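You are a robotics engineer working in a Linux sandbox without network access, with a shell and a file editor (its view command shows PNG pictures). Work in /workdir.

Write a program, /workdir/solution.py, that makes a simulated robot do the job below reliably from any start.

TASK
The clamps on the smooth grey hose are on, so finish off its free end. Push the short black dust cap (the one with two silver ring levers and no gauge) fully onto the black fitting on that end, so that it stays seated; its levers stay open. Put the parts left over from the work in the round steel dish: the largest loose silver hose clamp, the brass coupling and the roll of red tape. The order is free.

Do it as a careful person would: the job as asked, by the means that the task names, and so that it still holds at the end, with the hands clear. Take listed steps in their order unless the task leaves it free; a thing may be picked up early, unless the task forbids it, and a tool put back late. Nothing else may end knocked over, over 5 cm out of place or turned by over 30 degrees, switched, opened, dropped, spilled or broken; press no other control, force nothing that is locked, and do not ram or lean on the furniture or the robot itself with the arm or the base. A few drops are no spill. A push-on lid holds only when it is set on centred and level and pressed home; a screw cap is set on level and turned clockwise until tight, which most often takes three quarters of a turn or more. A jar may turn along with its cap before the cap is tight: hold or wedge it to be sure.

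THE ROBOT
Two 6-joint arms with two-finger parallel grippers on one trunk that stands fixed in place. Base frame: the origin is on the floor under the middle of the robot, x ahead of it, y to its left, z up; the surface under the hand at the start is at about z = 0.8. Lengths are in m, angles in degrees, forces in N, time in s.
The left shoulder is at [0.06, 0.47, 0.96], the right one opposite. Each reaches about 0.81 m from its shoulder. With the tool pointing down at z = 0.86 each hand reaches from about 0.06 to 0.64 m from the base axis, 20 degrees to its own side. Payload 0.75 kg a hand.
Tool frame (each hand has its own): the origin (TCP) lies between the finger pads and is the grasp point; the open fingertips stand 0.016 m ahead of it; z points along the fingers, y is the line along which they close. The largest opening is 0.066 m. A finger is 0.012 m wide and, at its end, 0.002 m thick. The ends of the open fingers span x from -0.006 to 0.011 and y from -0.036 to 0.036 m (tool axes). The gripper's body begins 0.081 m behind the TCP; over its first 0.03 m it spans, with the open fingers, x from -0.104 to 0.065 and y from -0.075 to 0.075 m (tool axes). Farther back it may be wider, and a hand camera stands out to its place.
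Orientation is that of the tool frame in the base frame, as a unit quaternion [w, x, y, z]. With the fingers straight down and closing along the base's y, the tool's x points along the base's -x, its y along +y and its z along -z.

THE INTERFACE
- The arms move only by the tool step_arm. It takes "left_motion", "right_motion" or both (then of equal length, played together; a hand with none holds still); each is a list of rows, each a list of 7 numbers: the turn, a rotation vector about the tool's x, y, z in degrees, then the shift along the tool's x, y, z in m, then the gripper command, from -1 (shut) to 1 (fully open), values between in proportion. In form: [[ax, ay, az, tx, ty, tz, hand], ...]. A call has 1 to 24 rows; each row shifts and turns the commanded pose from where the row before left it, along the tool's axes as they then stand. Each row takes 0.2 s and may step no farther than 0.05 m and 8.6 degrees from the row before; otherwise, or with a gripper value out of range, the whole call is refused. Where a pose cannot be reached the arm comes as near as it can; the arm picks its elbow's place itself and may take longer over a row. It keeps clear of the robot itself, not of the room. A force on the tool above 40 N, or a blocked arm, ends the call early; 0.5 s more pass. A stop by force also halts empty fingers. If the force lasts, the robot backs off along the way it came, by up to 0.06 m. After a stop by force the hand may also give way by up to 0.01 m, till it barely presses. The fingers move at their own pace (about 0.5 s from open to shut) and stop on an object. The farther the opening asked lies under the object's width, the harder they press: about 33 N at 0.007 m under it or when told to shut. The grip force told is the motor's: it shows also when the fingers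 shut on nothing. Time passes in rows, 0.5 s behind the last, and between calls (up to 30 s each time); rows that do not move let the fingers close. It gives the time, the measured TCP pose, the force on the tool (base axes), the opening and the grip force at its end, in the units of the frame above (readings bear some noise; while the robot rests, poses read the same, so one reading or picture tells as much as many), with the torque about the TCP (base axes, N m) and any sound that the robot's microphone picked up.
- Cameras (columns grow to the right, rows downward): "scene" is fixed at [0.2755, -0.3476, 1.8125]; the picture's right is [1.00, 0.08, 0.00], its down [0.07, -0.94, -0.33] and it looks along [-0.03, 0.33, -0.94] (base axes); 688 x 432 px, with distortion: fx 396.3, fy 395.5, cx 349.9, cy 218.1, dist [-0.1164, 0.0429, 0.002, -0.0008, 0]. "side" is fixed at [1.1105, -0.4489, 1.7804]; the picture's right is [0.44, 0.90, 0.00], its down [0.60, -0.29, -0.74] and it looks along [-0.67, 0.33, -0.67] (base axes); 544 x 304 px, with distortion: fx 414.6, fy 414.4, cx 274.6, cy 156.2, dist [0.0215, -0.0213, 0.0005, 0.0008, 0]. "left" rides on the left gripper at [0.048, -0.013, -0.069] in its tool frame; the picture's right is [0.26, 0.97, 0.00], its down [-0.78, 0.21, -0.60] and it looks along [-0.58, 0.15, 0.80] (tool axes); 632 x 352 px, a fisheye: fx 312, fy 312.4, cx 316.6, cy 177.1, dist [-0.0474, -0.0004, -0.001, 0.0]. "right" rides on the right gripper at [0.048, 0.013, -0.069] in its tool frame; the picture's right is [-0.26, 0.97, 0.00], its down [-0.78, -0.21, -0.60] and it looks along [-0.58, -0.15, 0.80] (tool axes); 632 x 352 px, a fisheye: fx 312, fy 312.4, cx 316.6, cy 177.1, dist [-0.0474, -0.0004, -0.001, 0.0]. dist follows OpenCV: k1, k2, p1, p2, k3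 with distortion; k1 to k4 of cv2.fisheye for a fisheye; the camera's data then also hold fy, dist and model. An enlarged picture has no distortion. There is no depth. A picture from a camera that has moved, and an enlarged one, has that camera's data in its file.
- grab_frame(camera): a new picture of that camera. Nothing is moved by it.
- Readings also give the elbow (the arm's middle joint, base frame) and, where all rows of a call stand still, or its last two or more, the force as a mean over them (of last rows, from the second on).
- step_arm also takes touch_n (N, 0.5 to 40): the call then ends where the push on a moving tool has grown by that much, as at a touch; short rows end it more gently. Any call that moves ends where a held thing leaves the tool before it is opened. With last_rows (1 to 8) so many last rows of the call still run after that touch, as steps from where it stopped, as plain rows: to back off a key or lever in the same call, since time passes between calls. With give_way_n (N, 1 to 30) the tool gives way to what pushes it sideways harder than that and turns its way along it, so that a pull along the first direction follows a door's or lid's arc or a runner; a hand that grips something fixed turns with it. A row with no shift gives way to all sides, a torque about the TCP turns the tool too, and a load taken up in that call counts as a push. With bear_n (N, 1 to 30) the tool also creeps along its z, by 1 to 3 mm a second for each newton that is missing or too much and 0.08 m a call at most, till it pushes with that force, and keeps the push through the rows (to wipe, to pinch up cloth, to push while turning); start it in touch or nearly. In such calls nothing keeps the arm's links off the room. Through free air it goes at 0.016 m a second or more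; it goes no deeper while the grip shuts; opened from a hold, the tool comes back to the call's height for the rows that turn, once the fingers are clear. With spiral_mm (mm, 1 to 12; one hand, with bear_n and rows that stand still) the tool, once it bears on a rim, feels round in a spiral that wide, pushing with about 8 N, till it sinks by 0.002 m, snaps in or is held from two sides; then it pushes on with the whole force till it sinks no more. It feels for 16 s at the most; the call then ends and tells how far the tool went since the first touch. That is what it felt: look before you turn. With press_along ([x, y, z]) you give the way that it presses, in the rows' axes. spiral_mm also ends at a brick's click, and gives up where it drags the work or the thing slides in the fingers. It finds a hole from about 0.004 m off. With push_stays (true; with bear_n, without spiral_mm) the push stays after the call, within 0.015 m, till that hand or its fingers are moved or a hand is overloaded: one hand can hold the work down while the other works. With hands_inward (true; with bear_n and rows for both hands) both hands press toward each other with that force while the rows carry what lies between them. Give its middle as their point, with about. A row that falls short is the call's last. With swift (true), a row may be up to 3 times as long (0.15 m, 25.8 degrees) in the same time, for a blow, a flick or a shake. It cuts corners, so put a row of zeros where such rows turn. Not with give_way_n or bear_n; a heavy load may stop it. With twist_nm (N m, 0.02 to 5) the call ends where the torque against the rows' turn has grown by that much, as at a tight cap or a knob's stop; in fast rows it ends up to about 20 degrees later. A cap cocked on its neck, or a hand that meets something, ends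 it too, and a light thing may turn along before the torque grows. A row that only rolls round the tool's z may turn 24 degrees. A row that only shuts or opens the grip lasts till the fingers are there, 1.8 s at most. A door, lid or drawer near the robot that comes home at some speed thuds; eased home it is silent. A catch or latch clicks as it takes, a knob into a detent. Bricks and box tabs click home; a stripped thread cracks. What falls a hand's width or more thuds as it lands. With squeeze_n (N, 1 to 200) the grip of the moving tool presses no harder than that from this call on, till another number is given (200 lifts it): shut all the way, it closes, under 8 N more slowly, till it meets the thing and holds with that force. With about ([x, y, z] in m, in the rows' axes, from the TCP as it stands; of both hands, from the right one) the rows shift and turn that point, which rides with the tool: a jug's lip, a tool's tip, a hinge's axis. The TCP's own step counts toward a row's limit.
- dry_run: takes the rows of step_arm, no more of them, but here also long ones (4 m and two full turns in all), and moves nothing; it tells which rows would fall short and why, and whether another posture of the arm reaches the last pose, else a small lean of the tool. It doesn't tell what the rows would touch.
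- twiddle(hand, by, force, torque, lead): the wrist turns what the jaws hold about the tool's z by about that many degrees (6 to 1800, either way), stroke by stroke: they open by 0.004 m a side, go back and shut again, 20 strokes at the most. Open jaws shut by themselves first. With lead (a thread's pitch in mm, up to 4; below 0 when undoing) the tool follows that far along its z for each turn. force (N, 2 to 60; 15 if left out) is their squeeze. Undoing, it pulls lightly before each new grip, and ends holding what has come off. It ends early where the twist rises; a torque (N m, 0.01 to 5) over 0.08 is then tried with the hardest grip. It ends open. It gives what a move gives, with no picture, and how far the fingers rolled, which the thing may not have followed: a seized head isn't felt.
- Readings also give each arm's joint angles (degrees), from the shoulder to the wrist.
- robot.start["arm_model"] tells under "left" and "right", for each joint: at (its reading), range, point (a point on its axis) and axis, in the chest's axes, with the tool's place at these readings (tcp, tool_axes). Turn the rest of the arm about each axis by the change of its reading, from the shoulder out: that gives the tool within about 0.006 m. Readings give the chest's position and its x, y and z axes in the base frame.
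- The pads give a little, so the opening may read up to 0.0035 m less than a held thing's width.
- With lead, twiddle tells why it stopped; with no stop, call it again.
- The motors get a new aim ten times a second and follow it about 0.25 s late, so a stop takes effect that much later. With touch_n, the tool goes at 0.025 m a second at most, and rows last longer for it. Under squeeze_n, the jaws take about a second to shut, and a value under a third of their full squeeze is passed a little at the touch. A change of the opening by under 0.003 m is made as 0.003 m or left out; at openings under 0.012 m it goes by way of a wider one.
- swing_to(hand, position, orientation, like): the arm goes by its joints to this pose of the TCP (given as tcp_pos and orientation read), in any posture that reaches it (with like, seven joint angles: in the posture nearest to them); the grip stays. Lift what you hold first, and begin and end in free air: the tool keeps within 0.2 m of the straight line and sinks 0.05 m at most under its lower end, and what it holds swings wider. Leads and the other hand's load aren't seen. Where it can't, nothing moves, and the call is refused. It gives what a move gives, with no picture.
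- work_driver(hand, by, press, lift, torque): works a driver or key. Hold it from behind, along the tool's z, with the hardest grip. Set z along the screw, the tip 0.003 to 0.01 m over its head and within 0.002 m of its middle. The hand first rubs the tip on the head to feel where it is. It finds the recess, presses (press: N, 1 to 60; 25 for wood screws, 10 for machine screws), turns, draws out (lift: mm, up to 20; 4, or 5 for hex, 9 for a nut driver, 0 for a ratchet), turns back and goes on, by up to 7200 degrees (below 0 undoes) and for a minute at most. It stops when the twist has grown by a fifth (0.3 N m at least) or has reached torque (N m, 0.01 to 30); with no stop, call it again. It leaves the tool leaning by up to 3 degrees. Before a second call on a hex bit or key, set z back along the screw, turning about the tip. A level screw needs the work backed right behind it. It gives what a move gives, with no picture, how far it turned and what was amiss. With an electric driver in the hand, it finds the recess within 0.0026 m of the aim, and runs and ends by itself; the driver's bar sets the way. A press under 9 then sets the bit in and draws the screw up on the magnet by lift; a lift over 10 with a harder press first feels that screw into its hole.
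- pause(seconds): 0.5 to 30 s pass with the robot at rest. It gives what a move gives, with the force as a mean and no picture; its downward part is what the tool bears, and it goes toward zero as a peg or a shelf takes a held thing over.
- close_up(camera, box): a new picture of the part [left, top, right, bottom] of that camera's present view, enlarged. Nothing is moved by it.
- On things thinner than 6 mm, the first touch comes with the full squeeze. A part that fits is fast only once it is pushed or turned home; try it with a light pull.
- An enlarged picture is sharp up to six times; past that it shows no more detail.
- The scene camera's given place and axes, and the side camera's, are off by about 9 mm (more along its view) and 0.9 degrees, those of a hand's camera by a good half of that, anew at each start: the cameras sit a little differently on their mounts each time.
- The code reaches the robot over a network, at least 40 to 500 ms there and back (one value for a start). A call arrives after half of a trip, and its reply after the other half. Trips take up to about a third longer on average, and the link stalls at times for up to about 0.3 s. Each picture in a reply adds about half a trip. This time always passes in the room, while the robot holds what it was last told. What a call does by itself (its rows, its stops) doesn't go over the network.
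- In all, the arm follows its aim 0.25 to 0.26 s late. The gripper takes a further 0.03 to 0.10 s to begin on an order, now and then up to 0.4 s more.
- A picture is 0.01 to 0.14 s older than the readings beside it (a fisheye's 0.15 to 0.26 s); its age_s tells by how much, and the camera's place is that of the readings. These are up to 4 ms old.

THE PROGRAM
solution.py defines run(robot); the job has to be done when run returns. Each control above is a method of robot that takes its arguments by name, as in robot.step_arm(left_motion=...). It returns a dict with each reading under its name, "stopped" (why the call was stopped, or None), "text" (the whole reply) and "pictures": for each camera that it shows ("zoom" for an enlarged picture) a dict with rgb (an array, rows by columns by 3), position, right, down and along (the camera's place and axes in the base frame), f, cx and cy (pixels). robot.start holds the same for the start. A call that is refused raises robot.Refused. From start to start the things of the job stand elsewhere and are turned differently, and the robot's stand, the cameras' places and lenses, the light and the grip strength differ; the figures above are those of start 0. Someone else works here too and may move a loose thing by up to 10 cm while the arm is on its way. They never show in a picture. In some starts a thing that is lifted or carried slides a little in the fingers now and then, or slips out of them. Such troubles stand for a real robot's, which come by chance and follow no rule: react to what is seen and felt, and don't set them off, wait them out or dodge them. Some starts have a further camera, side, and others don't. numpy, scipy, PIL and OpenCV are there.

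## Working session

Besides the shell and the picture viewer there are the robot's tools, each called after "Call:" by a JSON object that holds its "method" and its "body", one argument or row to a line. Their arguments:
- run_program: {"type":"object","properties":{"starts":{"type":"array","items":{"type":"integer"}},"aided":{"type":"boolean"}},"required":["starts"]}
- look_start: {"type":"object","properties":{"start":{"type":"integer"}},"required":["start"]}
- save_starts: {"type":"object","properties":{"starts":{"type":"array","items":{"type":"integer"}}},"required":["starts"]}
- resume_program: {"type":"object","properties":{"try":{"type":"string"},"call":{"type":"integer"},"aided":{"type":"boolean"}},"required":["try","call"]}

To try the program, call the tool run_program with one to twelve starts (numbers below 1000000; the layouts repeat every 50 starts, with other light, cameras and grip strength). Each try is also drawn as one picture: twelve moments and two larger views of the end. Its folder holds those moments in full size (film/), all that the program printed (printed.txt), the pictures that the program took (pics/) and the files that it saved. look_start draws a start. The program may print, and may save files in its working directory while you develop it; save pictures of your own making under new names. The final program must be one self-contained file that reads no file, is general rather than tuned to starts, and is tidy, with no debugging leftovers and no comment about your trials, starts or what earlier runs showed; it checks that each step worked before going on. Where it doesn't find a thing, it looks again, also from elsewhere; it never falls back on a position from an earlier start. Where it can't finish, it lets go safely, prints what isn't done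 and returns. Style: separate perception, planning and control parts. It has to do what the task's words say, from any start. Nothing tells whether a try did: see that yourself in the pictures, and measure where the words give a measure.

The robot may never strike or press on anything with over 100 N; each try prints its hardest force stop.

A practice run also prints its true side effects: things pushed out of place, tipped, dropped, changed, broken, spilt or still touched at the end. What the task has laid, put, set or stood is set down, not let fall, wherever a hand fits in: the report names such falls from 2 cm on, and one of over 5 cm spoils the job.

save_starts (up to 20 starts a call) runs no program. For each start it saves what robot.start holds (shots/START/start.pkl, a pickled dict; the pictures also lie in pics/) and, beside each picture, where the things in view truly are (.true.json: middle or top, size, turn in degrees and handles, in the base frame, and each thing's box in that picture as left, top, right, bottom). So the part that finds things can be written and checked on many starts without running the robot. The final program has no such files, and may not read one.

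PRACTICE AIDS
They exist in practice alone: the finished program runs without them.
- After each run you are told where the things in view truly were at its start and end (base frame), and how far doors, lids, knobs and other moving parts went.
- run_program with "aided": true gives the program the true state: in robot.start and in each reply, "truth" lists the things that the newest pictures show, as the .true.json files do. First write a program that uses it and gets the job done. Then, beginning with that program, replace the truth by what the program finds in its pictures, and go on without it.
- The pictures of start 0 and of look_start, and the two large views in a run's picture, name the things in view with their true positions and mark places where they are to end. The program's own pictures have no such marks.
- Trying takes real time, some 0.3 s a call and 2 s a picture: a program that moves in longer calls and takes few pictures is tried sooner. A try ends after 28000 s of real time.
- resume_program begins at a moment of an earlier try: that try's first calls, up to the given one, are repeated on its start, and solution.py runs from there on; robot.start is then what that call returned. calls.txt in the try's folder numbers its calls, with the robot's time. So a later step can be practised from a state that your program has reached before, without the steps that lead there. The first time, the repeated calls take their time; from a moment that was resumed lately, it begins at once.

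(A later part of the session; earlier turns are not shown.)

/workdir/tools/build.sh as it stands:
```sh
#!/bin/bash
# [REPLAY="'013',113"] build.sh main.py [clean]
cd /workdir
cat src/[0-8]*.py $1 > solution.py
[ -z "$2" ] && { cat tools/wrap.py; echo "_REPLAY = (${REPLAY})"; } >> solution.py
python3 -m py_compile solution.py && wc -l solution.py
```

```bash
cd /workdir && tools/build.sh src/90_main.py && sed -n 1,700p solution.py
```

```text
2093 solution.py
"""Puts the left-over clamp, coupling and tape in the steel dish and pushes the dust cap onto the hose's fitting.

Perception finds things by their looks from above and then fits solid models to close-ups from the hands' cameras.
Planning chooses holds, places to set things down and the way of the hose's end.
Control moves the arms, checks each step by sight, grip or sound, and tries again after a mishap.
"""

import re
from contextlib import suppress
from copy import copy
from dataclasses import dataclass
from functools import partial
from itertools import product

import cv2
import numpy as np
from scipy.optimize import least_squares
from scipy.spatial.transform import Rotation

# ---------------------------------------------------------------------------
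# Geometry
# ---------------------------------------------------------------------------

MM = 0.001
UP = np.array([0.0, 0.0, 1.0])


def mm(*lengths):
    return np.array(lengths, float) * MM


def unit(v):
    v = np.asarray(v, float)
    return v / np.maximum(np.linalg.norm(v, axis=-1, keepdims=True), 1e-12)


def heading(degrees):
    """The level unit vector with this bearing."""
    a = np.radians(degrees)
    return np.array([np.cos(a), np.sin(a), 0.0])


def bearing(v):
    return float(np.degrees(np.arctan2(v[1], v[0])))


def wrap(degrees):
    return (degrees + 180) % 360 - 180


def angle_between(a, b):
    return float(np.degrees(np.arccos(np.clip(unit(a) @ unit(b), -1, 1))))


def turn(axis, degrees):
    return Rotation.from_rotvec(unit(axis) * np.radians(degrees)).as_matrix()


def turn_onto(a, b):
    """The least rotation that takes direction a to direction b."""
    return turn(np.cross(a, b), angle_between(a, b))


class Pose:
    """A rigid motion; pose @ pose chains them and pose(points) applies one."""

    def __init__(self, p=(0, 0, 0), R=None):
        self.p = np.array(p, float)
        self.R = np.eye(3) if R is None else np.array(R, float)

    def __matmul__(self, other):
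        return Pose(self.p + self.R @ other.p, self.R @ other.R)

    def __call__(self, points):
        return np.asarray(points, float) @ self.R.T + self.p

    @staticmethod
    def from_vector(v):
        return Pose(v[:3], Rotation.from_rotvec(v[3:6]).as_matrix())

    def vector(self):
        return np.r_[self.p, Rotation.from_matrix(self.R).as_rotvec()]

    def inv(self):
        return Pose(-self.R.T @ self.p, self.R.T)

    def shifted(self, by):
        return Pose(self.p + by, self.R)

    def turned(self, R, about=None):
        about = self.p if about is None else about
        return Pose(about + R @ (self.p - about), R @ self.R)

    def gap_to(self, other):
        """Distance and angle in degrees to another pose."""
        angle = Rotation.from_matrix(self.R.T @ other.R).magnitude()
        return float(np.linalg.norm(other.p - self.p)), float(np.degrees(angle))

    def toward(self, other, share):
        rotvec = Rotation.from_matrix(self.R.T @ other.R).as_rotvec()
        return Pose(self.p + share * (other.p - self.p),
                    self.R @ Rotation.from_rotvec(share * rotvec).as_matrix())


def frame(p, x, z=UP):
    """The pose at p with this x axis and its z axis as near to z as can be."""
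    x = unit(x)
    y = unit(np.cross(z, x))
    return Pose(p, np.column_stack([x, y, np.cross(x, y)]))


def hand_pose(p, camera_side, pitch=0.0, roll=0.0):
    """Fingers down, the camera's side on that bearing; pitch leans the hand to that side, roll about it."""
    x = heading(camera_side)
    return frame(p, x, -UP).turned(turn(x, roll) @ turn(np.cross(UP, x), pitch))


def levelled(pose, about):
    """The pose turned about a point until its z axis stands upright."""
    return pose.turned(turn_onto(pose.R[:, 2], UP), about)


def ball(middle, radius):
    """Points on the surface of a sphere."""
    return middle + radius * unit([d for d in np.ndindex(3, 3, 3) if d != (1, 1, 1)] - np.ones(3))


def apart(a, b):
    """The level distance between points."""
    return np.linalg.norm((np.asarray(a) - b)[..., :2], axis=-1)


class View:
    """A picture with its lens and the camera's pose (x right, y down, z ahead)."""

    def __init__(self, picture):
        self.rgb = np.asarray(picture["rgb"])
        self.height, self.width = self.rgb.shape[:2]
        axes = np.column_stack([picture["right"], picture["down"], picture["along"]])
        self.pose = Pose(picture["position"], Rotation.from_matrix(axes).as_matrix())
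        self.f = np.array([picture["f"], picture.get("fy", picture["f"])], float)
        self.c = np.array([picture["cx"], picture["cy"]], float)
        self.model = picture.get("model") if picture.get("dist") is not None else None
        self.dist = np.array(picture["dist"], float) if self.model else None

    def project(self, points):
        """Pixels of points; those behind the camera come out far off the picture."""
        q = (np.asarray(points, float) - self.pose.p) @ self.pose.R
        ahead = q[..., 2:] > 1e-3
        xy = q[..., :2] / np.where(ahead, q[..., 2:], 1.0)
        r2 = np.sum(xy * xy, -1, keepdims=True)
        if self.model == "fisheye":
            r = np.sqrt(r2) + 1e-9
            t = np.arctan(r)
            xy = xy * t * np.polyval(np.r_[self.dist[3::-1], 1.0], t * t) / r
        elif self.model:
            k1, k2, p1, p2, k3 = self.dist
            x, y = xy[..., :1], xy[..., 1:]
            xy = xy * (1 + r2 * (k1 + r2 * (k2 + r2 * k3))) + np.concatenate(
                [2 * p1 * x * y + p2 * (r2 + 2 * x * x), p1 * (r2 + 2 * y * y) + 2 * p2 * x * y], -1)
            ahead = ahead & (r2 < 2.0)
        return np.where(ahead, xy * self.f + self.c, -1e4)

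    def rays(self, pixels):
        pixels = np.asarray(pixels, float)
        xy = ((pixels - self.c) / self.f).reshape(-1, 1, 2)
        if self.model == "fisheye":
            xy = cv2.fisheye.undistortPoints(xy, np.eye(3), self.dist[:4])
        elif self.model:
            xy = cv2.undistortPoints(xy, np.eye(3), self.dist)
        xy = xy.reshape(pixels.shape)
        return unit(np.concatenate([xy, np.ones_like(xy[..., :1])], -1)) @ self.pose.R.T

    def scale(self, point):
        """Pixels per metre at a point."""
        return self.f[0] / np.linalg.norm(point - self.pose.p)

    def shows(self, pixels, margin=2):
        u, v = pixels[..., 0], pixels[..., 1]
        return (u >= margin) & (v >= margin) & (u < self.width - 1 - margin) & (v < self.height - 1 - margin)


def sample(image, pixels):
    """Bilinear samples of an image at an array of pixels with two leading axes."""
    pixels = np.asarray(pixels, np.float32)
    return cv2.remap(image, pixels[..., 0], pixels[..., 1], cv2.INTER_LINEAR)


# ---------------------------------------------------------------------------
# Perception: fitting solid models to the edges in a picture
# ---------------------------------------------------------------------------

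EDGE_STEP = 0.7 * MM


def spaced(a, b):
    count = max(1, int(round(np.linalg.norm(b - a) / EDGE_STEP)))
    return a + (b - a) * ((np.arange(count) + 0.5) / count)[:, None]


class Lathe:
    """A turned solid about x. Its profile runs anticlockwise through (x, radius[, crease weight]), in mm."""

    CELL = 0.1 * MM
    MARCH = np.r_[0.5, 1, np.arange(2, 20, 1.5), np.arange(20, 70, 3)] * MM

    def __init__(self, profile, pose=Pose(), weight=1.0):
        self.pose, self.weight = pose, weight
        self.corners = np.array([p[:2] for p in profile], float) * MM
        self.creases = [p[2] if len(p) > 2 else 0.0 for p in profile]
        run = np.roll(self.corners, -1, 0) - self.corners
        self.normals = unit(np.column_stack([run[:, 1], -run[:, 0]]))
        self.low = np.array([self.corners[:, 0].min() - 2 * self.CELL, 0.0])
        cells = np.round((self.corners - self.low) / self.CELL).astype(np.int32)
        self.section = np.zeros(cells.max(0)[::-1] + 3, np.uint8)
        cv2.fillPoly(self.section, [cells], 1)
        self.section = cv2.erode(self.section, np.ones((3, 3), np.uint8)) > 0

    def curves(self, eye):
        """Yields (name, points, tangents, weight) of outlines and creases as seen from the eye."""
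        off_axis, toward = np.hypot(eye[1], eye[2]), np.arctan2(eye[2], eye[1])
        for i, (x, r) in enumerate(self.corners):
            before, after = self.normals[i - 1], self.normals[i]
            if r > 0:
                phi = np.linspace(0, 2 * np.pi, max(12, int(2 * np.pi * r / EDGE_STEP)), endpoint=False)
                look = np.array([np.full_like(phi, eye[0] - x), off_axis * np.cos(phi - toward) - r])
                front_a, front_b = before @ look > 0, after @ look > 0
                convex = before[0] * after[1] - before[1] * after[0] > 0
                weight = np.where(front_a & front_b, self.creases[i], (front_a != front_b) * convex)
                keep, c, s = weight > 0, np.cos(phi), np.sin(phi)
                yield ((i, 0), np.column_stack([np.full_like(phi, x), r * c, r * s])[keep],
                       np.column_stack([0 * c, -s, c])[keep], weight[keep])
            if after[1] > 0.05:
                cosine = (r - after[0] * (eye[0] - x) / after[1]) / max(off_axis, 1e-9)
                x2, r2 = self.corners[(i + 1) % len(self.corners)]
                for side in (1, -1) if abs(cosine) < 1 else ():
                    phi = toward + side * np.arccos(cosine)
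                    a, b = (np.array([u, v * np.cos(phi), v * np.sin(phi)]) for u, v in ((x, r), (x2, r2)))
                    points = spaced(a, b)
                    yield (i, side), points, np.tile(unit(b - a), (len(points), 1)), np.ones(len(points))

    def hides(self, points, eye):
        steps = points[:, None] + unit(eye - points)[:, None] * self.MARCH[:, None]
        column = np.round((steps[..., 0] - self.low[0]) / self.CELL).astype(int)
        row = np.round(np.hypot(steps[..., 1], steps[..., 2]) / self.CELL).astype(int)
        rows, columns = self.section.shape
        return self.section[np.minimum(row, rows - 1), np.clip(column, 0, columns - 1)].any(1)


class Prism:
    """A convex solid between two like polygons (mm); without ends, the edges of the first give no outline."""

    def __init__(self, first, second, pose=Pose(), weight=1.0, crease=0.0, ends=True):
        self.pose, self.weight, self.crease = pose, weight, crease
        n = len(first)
        self.corners = np.array([*first, *second], float) * MM
        faces = [[i, (i + 1) % n, (i + 1) % n + n, i + n] for i in range(n)] + [range(n), range(n, 2 * n)]
        self.middles = np.array([self.corners[list(face)].mean(0) for face in faces])
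        normals = np.array([np.linalg.svd(self.corners[list(face)] - middle)[2][2]
                            for face, middle in zip(faces, self.middles)])
        self.normals = normals * np.sign(np.sum(normals * (self.middles - self.corners.mean(0)), 1))[:, None]
        self.edges = [(i, i + n, (i - 1) % n, i) for i in range(n)]
        self.edges += [(i + n, (i + 1) % n + n, i, n + 1) for i in range(n)]
        self.edges += [(i, (i + 1) % n, i, n) for i in range(n) if ends]

    def curves(self, eye):
        front = np.sum(self.normals * (eye - self.middles), 1) > 0
        for i, (a, b, face_a, face_b) in enumerate(self.edges):
            weight = self.crease if front[face_a] and front[face_b] else float(front[face_a] != front[face_b])
            if weight:
                points = spaced(self.corners[a], self.corners[b])
                tangents = np.tile(unit(self.corners[b] - self.corners[a]), (len(points), 1))
                yield (i, 0), points, tangents, np.full(len(points), weight)

    def hides(self, points, eye):
        limits = np.sum(self.normals * self.middles, 1) - 0.15 * MM
        height, rate = points @ self.normals.T - limits, (eye - points) @ self.normals.T
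        crossing = -height / np.where(np.abs(rate) < 1e-12, 1e-12, rate)
        enter = np.where(rate < 0, crossing, 0.0).max(1)
        leave = np.where(rate >= 0, crossing, 1.0).min(1)
        return np.maximum(enter, 0.0) < leave


class Marks:
    """Straight edges (mm) that hide nothing."""

    def __init__(self, lines, pose=Pose(), weight=1.0):
        self.pose, self.weight = pose, weight
        self.lines = np.array(lines, float) * MM

    def curves(self, eye):
        for i, (a, b) in enumerate(self.lines):
            points = spaced(a, b)
            yield (i, 0), points, np.tile(unit(b - a), (len(points), 1)), np.ones(len(points))

    def hides(self, points, eye):
        return np.zeros(len(points), bool)


def block(low, high, pose=Pose(), **options):
    corners = [(low[0], low[1]), (high[0], low[1]), (high[0], high[1]), (low[0], high[1])]
    return Prism([(*c, low[2]) for c in corners], [(*c, high[2]) for c in corners], pose, **options)


def disc(x0, x1, radius, pose=Pose(), crease=0.0, weight=1.0):
    return Lathe([(x1, 0), (x1, radius, crease), (x0, radius, crease), (x0, 0)], pose, weight)


def placed(parts, pose):
    """The parts of a model that stands at this pose in another frame."""
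    parts = [copy(part) for part in parts]
    for part in parts:
        part.pose = pose @ part.pose
    return parts


def upright_at(x, y):
    """The pose that stands a lathe's axis along z, at a place given in mm."""
    return frame(mm(x, y, 0), UP, (1, 0, 0))


def in_sight(points, view, solids):
    """Which points the view shows, and none of the solids, each a (part, pose), hides."""
    seen = view.shows(view.project(points), 4)
    for part, pose in solids:
        inward = (pose @ part.pose).inv()
        seen[seen] = ~part.hides(inward(points[seen]), inward(view.pose.p))
    return seen


def in_units(spreads):
    """Three spreads in mm and three in degrees, as metres and radians."""
    return np.r_[mm(*spreads[:3]), np.radians(spreads[3:])]


class Outline:
    """The edge points of a model at a pose that a view should show, in the model's frame."""

    def __init__(self, parts, pose, view, others=()):
        eye = pose.inv()(view.pose.p)
        self.names, chunks = [], []
        for k, part in enumerate(parts):
            for name, points, tangents, weight in part.curves(part.pose.inv()(eye)) if part.weight else ():
                chunks.append(np.column_stack([part.pose(points), tangents @ part.pose.R.T, weight * part.weight,
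                                               np.full(len(points), len(self.names))]))
                self.names.append((k, *name))
        table = np.concatenate(chunks)
        table = table[in_sight(pose(table[:, :3]), view, [(part, pose) for part in parts] + list(others))]
        self.points, self.tangents = table[:, :3], table[:, 3:6]
        self.weights, self.curve = table[:, 6], table[:, 7].astype(int)

    def in_picture(self, pose, view):
        """The pixels of the points, and the unit normals of the edges there."""
        pixels = view.project(pose(self.points))
        along = unit(view.project(pose(self.points + 0.1 * MM * self.tangents)) - pixels)
< truncated lines 357-424 >
...s)

    def stray(self, pose):
        return (self.guess.inv() @ pose).vector() / self.spreads

    def refine(self, pose, reaches):
        """Pulls the pose onto edges within shrinking reaches (mm); gives it with the share of edges met."""
        view, score = self.image.view, 0.0
        for reach in reaches:
            outline = self.outline(pose)
            if len(outline.points) < 20:
                return pose, 0.0
            scale = view.scale(pose(outline.points.mean(0)))
            for _ in range(3):
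                pixels, normals, offsets, worth = self.image.match(outline, pose, reach * MM)
                nudged = [pose @ Pose.from_vector(1e-5 * axis) for axis in np.eye(6)]
                rates = np.column_stack([np.sum((view.project(p(outline.points)) - pixels) * normals, 1)
                                         for p in nudged]) / 1e-5
                noise, step = max(0.3 * reach * MM * scale, 0.6), np.zeros(6)
                for _ in range(4):
                    weights = worth * outline.weights / (1 + ((offsets - rates @ step) / noise) ** 2) ** 2
                    weighted = rates.T * weights / (4 * noise ** 2)
                    step = np.linalg.solve(weighted @ rates + np.diag(self.spreads ** -2.0),
                                           weighted @ offsets - self.stray(pose) / self.spreads)
                pose = pose @ Pose.from_vector(step)
            met = worth * np.exp(-((offsets - rates @ step) / max(0.25 * MM * scale, 1.0)) ** 2)
            score = float(met @ outline.weights / outline.weights.sum())
        return pose, score

    def rough(self, count, blur):
        """The likeliest poses of a sweep over the spreads, judged by blurred edges (mm)."""
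        view, rng = self.image.view, np.random.default_rng(0)
        outline = self.outline(self.guess)
        if len(outline.points) < 20:
            return []
        middle = self.guess(outline.points.mean(0))
        scale, sight = view.scale(middle), unit(middle - view.pose.p)
        field = self.image.direction_field(0.25 * blur * MM * scale, max(blur * MM * scale, 1.0))
        reach = 2.5 * self.spreads[:3].max() * scale
        steps = np.linspace(-reach, reach, 2 * int(min(reach / (blur * MM * scale), 20) + 1) + 1)
        shifts = np.stack(np.meshgrid(steps, steps), -1).reshape(-1, 2)
        across = view.rays(view.project(middle) + shifts) * np.linalg.norm(middle - view.pose.p)
        moves = view.pose.p + across - middle
        penalty = 0.004 * np.sum((moves @ self.guess.R / self.spreads[:3]) ** 2, 1)
        depth_spread = np.linalg.norm(sight @ self.guess.R * self.spreads[:3])
        few = slice(None, None, max(1, len(outline.points) // 220))
        found = []
        for trial in range(60):
            jitter = rng.normal(size=4) * (trial > 0)
            pose = (self.guess @ Pose.from_vector(np.r_[0, 0, 0, jitter[1:] * self.spreads[3:]])).shifted(
                sight * jitter[0] * depth_spread)
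            pixels, normals = (a[few] for a in outline.in_picture(pose, view))
            c, s = normals.T
            doubled = np.column_stack([c * c - s * s, 2 * c * s]) * outline.weights[few, None]
            scores = np.einsum("snc,nc->s", sample(field, shifts[:, None] + pixels), doubled)
            scores = scores / outline.weights[few].sum() - penalty
            best = int(np.argmax(scores))
            found.append((scores[best], pose.shifted(moves[best])))
        return [pose for _, pose in sorted(found, key=lambda f: -f[0])[:count]]

    def solve(self, count=6):
        """The best pose and its score."""
        blur = max(1.0, self.spreads[:3].max() / (6 * MM))
        starts = [self.guess] + self.rough(count, blur)
        results = [self.refine(pose, (2.5 * blur, 1.3 * blur, 0.7)) for pose in starts]
        pose, _ = max(results, key=lambda r: r[1] - 0.002 * np.sum(self.stray(r[0]) ** 2))
        return self.refine(pose, (0.7, 0.45))


# ---------------------------------------------------------------------------
# Perception: the shapes of the things (mm)
# ---------------------------------------------------------------------------

def cap_model():
    """Origin in the middle of the mouth, x out of it, the open levers along y."""
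    parts = [Lathe([(0, 13.45, 0.6), (0, 17.5), (-0.2, 17.85, 0.5), (-0.5, 18), (-34, 18), (-36, 17.1, 0.5),
                    (-37, 14.9), (-37, 0), (-27.3, 0), (-27.3, 12.3), (-1.85, 12.3)]),
             block((-48, -1.2, -8.4), (-37, 1.2, 8.4), weight=0.7)]
    bar = [(-1.55, -3.5), (-1, -4.1), (1, -4.1), (1.55, -3.5), (1.55, 3.5), (1, 4.1), (-1, 4.1), (-1.55, 3.5)]
    wire = [(0.65 * np.cos(a), 8 + 0.65 * np.sin(a)) for a in np.radians(np.arange(0, 360, 60))]
    for side in (Pose(), Pose(R=turn((1, 0, 0), 180))):
        parts += [block((-17.4, 16.6, 5.3), (-4.5, 25.1, 7.6), side, weight=0.7),
                  block((-17.4, 16.6, -7.6), (-4.5, 25.1, -5.3), side, weight=0.7),
                  disc(-8.7, 8.7, 1.0, side @ upright_at(-11, 20.55), crease=1.0, weight=2.0),
                  disc(-4.6, 4.6, 4.95, side @ upright_at(-14.15, 23.3), crease=0.3),
                  Prism([(0, *p) for p in bar], [(39.1, *p) for p in bar],
                        side @ frame(mm(-6.8, 21.3, 0), heading(50.1)), ends=False),
                  Lathe(wire, side @ upright_at(22.9, 44.7), weight=0.6)]
    return parts


def fitting_model():
    """Origin at the plug's tip, x out of it; with the two clamps and the hose's end."""
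    parts = [Lathe([(0, 8.1, 0.7), (0, 10.8, 0.5), (-3, 12.05), (-8.45, 12.05, 0.7), (-10.4, 10.1), (-12.4, 9.1),
                    (-14.4, 9.1), (-16.4, 10.1), (-18.4, 12.05, 0.6), (-25.9, 12.05, 0.4), (-27, 14.3),
                    (-29.7, 15.45), (-30.8, 15.45), (-33.5, 14.3), (-34.7, 11.5), (-34.7, 11.2), (-68, 11.2),
                    (-68, 0), (-20, 0), (-20, 8.1)]),
             Lathe([(-35.3, 11.2), (-35.3, 11.95, 1.0), (-46.6, 11.95, 1.0), (-46.6, 11.2)], weight=1.3),
             Lathe([(-50.7, 9), (-50.7, 13.6, 1.0), (-61.8, 13.6, 1.0), (-61.8, 9)], Pose(mm(0, 1.65, -0.5)))]
    for roll, x, y in ((-14, -56.3, 19.5), (-105, -41, 17.2)):
        screw = Pose(R=turn((1, 0, 0), roll)) @ upright_at(x, y)
        parts += [disc(8.2, 13.8, 4.5, screw, crease=0.5, weight=0.7), disc(-6.7, 8.2, 4.4, screw, weight=0.5)]
    return parts


def tape_model():
    """Like the other loose things, it has its origin on the bench under its middle."""
    return [Lathe([(19, 17.1, 1.0), (19, 20.2, 1.0), (19, 31, 0.8), (0, 31), (0, 17.1)], upright_at(0, 0))]


def coupling_model():
    """The hull of its two nuts, along x."""
    parts = []
    for end, radius, step in ((25.2, 15.3, 60), (26, 13.8, 30)):
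        section = [(radius * np.cos(a), 13.5 + radius * np.sin(a)) for a in np.radians(np.arange(30, 390, step))]
        parts.append(Prism([(-end, *p) for p in section], [(end, *p) for p in section]))
    return parts


def clamp_model():
    """The screw lies on the side of x."""
    screw = frame(mm(24, 0, 5.5), (0, 1, 0))
    return [Lathe([(11, 19.2, 1.0), (11, 20, 1.0), (0, 20), (0, 19.2)], upright_at(0, 0)),
            disc(-8, 8, 4.6, screw, crease=0.5), disc(12, 18, 4.3, screw, crease=0.5)]


def dish_model():
    return [Lathe([(42, 73.5), (42, 75), (0, 66), (0, 0), (11, 0), (11, 63.5, 1.0)], upright_at(0, 0))]


def fingers_model(opening):
    """Both fingers, in the tool frame."""
    parts = []
    for s in (1, -1):
        at = Pose((0, s * opening / 2, 0))
        root = [(-23.4, s * 5.4, -42), (18.7, s * 5.4, -42), (18.7, s * 26.8, -42), (-23.4, s * 26.8, -42)]
        tip = [(-3.2, 0, 17), (6.8, 0, 17), (6.8, s * 2, 17), (-3.2, s * 2, 17)]
        window = [((0.8, s * 1.6, -1), (x, s * 5, -38)) for x in (-12, 8.3)]
        parts += [Prism(root, tip, at, crease=0.3, ends=False), Marks(window, at),
                  disc(5.4, 28, 12, at @ frame(mm(20, 0, -59), (0, s, 0)), weight=0),
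                  block((-28, s * 5.6, -70), (20, s * 28, -42), at, weight=0)]
    return parts


# ---------------------------------------------------------------------------
# Perception: finding things on the bench
# ---------------------------------------------------------------------------

BENCH = 0.8
EDGE_NORMALS = range(0, 180, 30)


def round_kernel(radius):
    return cv2.getStructuringElement(cv2.MORPH_ELLIPSE, (2 * radius + 1, 2 * radius + 1))


def ramp(values, low, high):
    return np.clip((values - low) / (high - low), 0, 1).astype(np.float32)


def colour_planes(rgb, seen):
    """How red, golden, blue and light each pixel is beside the picture's usual colour."""
    r, g, b = np.moveaxis(np.log(cv2.GaussianBlur(rgb.astype(np.float32), (0, 0), 0.7) + 12), -1, 0)
    red, yellow, light = ((p - np.median(p[seen])) * seen for p in (r - g, g - b, (r + g + b) / 3))
    return {"red": ramp(red, 0.25, 0.45), "blue": ramp(-yellow - red, 0.05, 0.14), "light": light,
            "gold": ramp(yellow + 0.5 * red, 0.13, 0.27) * ramp(yellow - 0.5 * red, 0.0, 0.08)}


class BrassFitter:
    """Like EdgeFitter, for a convex model of prisms: matches its extent to that of the largest golden patch."""

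    WAYS = np.array([heading(degrees)[:2] for degrees in range(0, 360, 10)])

    def __init__(self, parts, view, guess, spreads, others=()):
        self.parts, self.view, self.guess, self.others = parts, view, guess, others
        self.corners = np.concatenate([part.pose(part.corners) for part in parts])
        self.spreads = in_units(spreads)

    def patch(self):
        gold = colour_planes(self.view.rgb, self.view.rgb.max(2) > 0)["gold"] > 0.9
        gold = cv2.morphologyEx(gold.astype(np.uint8), cv2.MORPH_OPEN, round_kernel(3))
        gold = cv2.morphologyEx(gold, cv2.MORPH_CLOSE, round_kernel(9))
        patches = cv2.findContours(gold, cv2.RETR_EXTERNAL, cv2.CHAIN_APPROX_SIMPLE)[0]
        return max(patches, key=cv2.contourArea)[:, 0] if patches else np.zeros((1, 2), np.int32)

    def pose(self, stray):
        return self.guess @ Pose.from_vector(stray * self.spreads)

    def reaches(self, stray):
        """How far each corner lies along each way in the picture."""
        return self.view.project(self.pose(stray)(self.corners)) @ self.WAYS.T

    def solve(self):
        """The best pose, and its score by how well the patch's extent and size agree with it."""
        patch, pixels_per_mm = self.patch(), self.view.scale(self.guess.p) * MM
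        extent = (patch @ self.WAYS.T).max(0)

        def misses(stray):
            return ((self.reaches(stray).max(0) - extent) / pixels_per_mm)[seen]

        def residuals(stray):
            return np.r_[0.6 * np.arcsinh(misses(stray) / noise), stray]

        best = np.zeros(6)
        for noise in (6, 2, 0.7):
            seen = in_sight(self.pose(best)(self.corners), self.view, self.others)[self.reaches(best).argmax(0)]
            best = least_squares(residuals, best).x
        met = np.exp(-(misses(best) / 1.5) ** 2).sum() / max(seen.sum(), len(seen) / 2)
        hull = cv2.convexHull(np.float32(self.view.project(self.pose(best)(self.corners))))
        return self.pose(best), float(met + min(cv2.contourArea(patch) / cv2.contourArea(hull), 1)) / 2


class TopView:
    """Part of the bench as from straight above, a pixel to the millimetre: rows run along x, columns along y."""

    LEVEL = BENCH + 0.016

    def __init__(self, view, low, high, hidden=()):
        self.eye = view.pose.p
        grid = np.meshgrid(np.arange(low[0], high[0], MM), np.arange(low[1], high[1], MM), [self.LEVEL], indexing="ij")
        self.places = np.concatenate(grid, -1)
        pixels = view.project(self.places)
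        clear = np.ones(view.rgb.shape[:2], np.uint8)
        for points in hidden:
            cv2.fillConvexPoly(clear, cv2.convexHull(np.round(view.project(points)).astype(np.int32)), 0)
        self.rgb = sample(view.rgb, pixels)
        self.seen = view.shows(pixels) & (sample(clear, pixels) > 0) & (self.rgb.max(2) > 0)
        self.planes = planes = colour_planes(self.rgb, self.seen if self.seen.any() else ~self.seen)
        light = planes["light"]
        gleam = np.minimum(cv2.morphologyEx(light, cv2.MORPH_TOPHAT, round_kernel(6)), light + 0.2)
        planes.update(gleam=ramp(gleam, 0.25, 0.6), pale=ramp(light, 0.15, 0.45), bright=ramp(light, 0.4, 0.8))
        planes["near gleam"] = cv2.dilate(planes["gleam"], round_kernel(1))
        planes["gold"] = cv2.morphologyEx(planes["gold"], cv2.MORPH_CLOSE, round_kernel(7))
        inner = cv2.erode(np.uint8(self.seen), round_kernel(3))
        slope = np.dstack(np.gradient(cv2.GaussianBlur(light, (0, 0), 1.0))) * inner[..., None]
        for normal in EDGE_NORMALS:
            across, along = np.moveaxis(np.abs(slope @ turn(UP, normal)[:2, :2]), -1, 0)
            planes[f"edge {normal}"] = cv2.dilate(ramp(across - 1.5 * along, 0.02, 0.07), round_kernel(3))

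    def find(self, pattern, allowed):
        """The pose at which the pattern matches best among the allowed places, and how well."""
        best, barred = (-np.inf, None, None), ~allowed(self.places)
        for yaw, kernels in pattern.kernels.items():
            scores = sum(cv2.filter2D(self.planes[name], -1, kernel, borderType=cv2.BORDER_CONSTANT)
                         for name, kernel in kernels.items())
            scores = cv2.GaussianBlur(scores, (0, 0), 0.8) - 2 * barred
            if scores.max() > best[0]:
                best = (float(scores.max()), np.unravel_index(scores.argmax(), scores.shape), yaw)
        score, cell, yaw = best
        ray = self.places[cell] - self.eye
        x, y, _ = self.eye + ray * (BENCH + pattern.level - self.eye[2]) / ray[2]
        return frame((x, y, BENCH), heading(yaw)), score


class Pattern:
    """A thing's looks from above: (plane, weight, strokes) each; a stroke is (x0, y0, x1, y1, near, far) in mm
    and covers what lies between those distances from the line."""

    def __init__(self, level, yaws, *regions):
        self.level, self.regions = level * MM, regions
        self.radius = int(max(max(map(abs, s[:4])) + s[5] for *_, strokes in regions for s in strokes)) + 8
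        self.kernels = {yaw: self.drawn(yaw) for yaw in yaws}

    def drawn(self, yaw):
        span = np.arange(-self.radius, self.radius + 1.0)
        grid = np.dstack(np.meshgrid(span, span, indexing="ij")) @ turn(UP, yaw)[:2, :2]
        kernels = {}
        for name, weight, strokes in self.regions:
            covered = np.zeros(grid.shape[:2], bool)
            for x0, y0, x1, y1, near, far in strokes:
                line, offset = np.array([x1 - x0, y1 - y0]), grid - (x0, y0)
                share = np.clip(offset @ line / max(line @ line, 1e-9), 0, 1)
                distance = np.linalg.norm(offset - share[..., None] * line, axis=2)
                covered |= (distance >= near) & (distance <= far)
            kernels[name] = kernels.get(name, 0) + np.float32(covered * weight / covered.sum())
        return kernels
```

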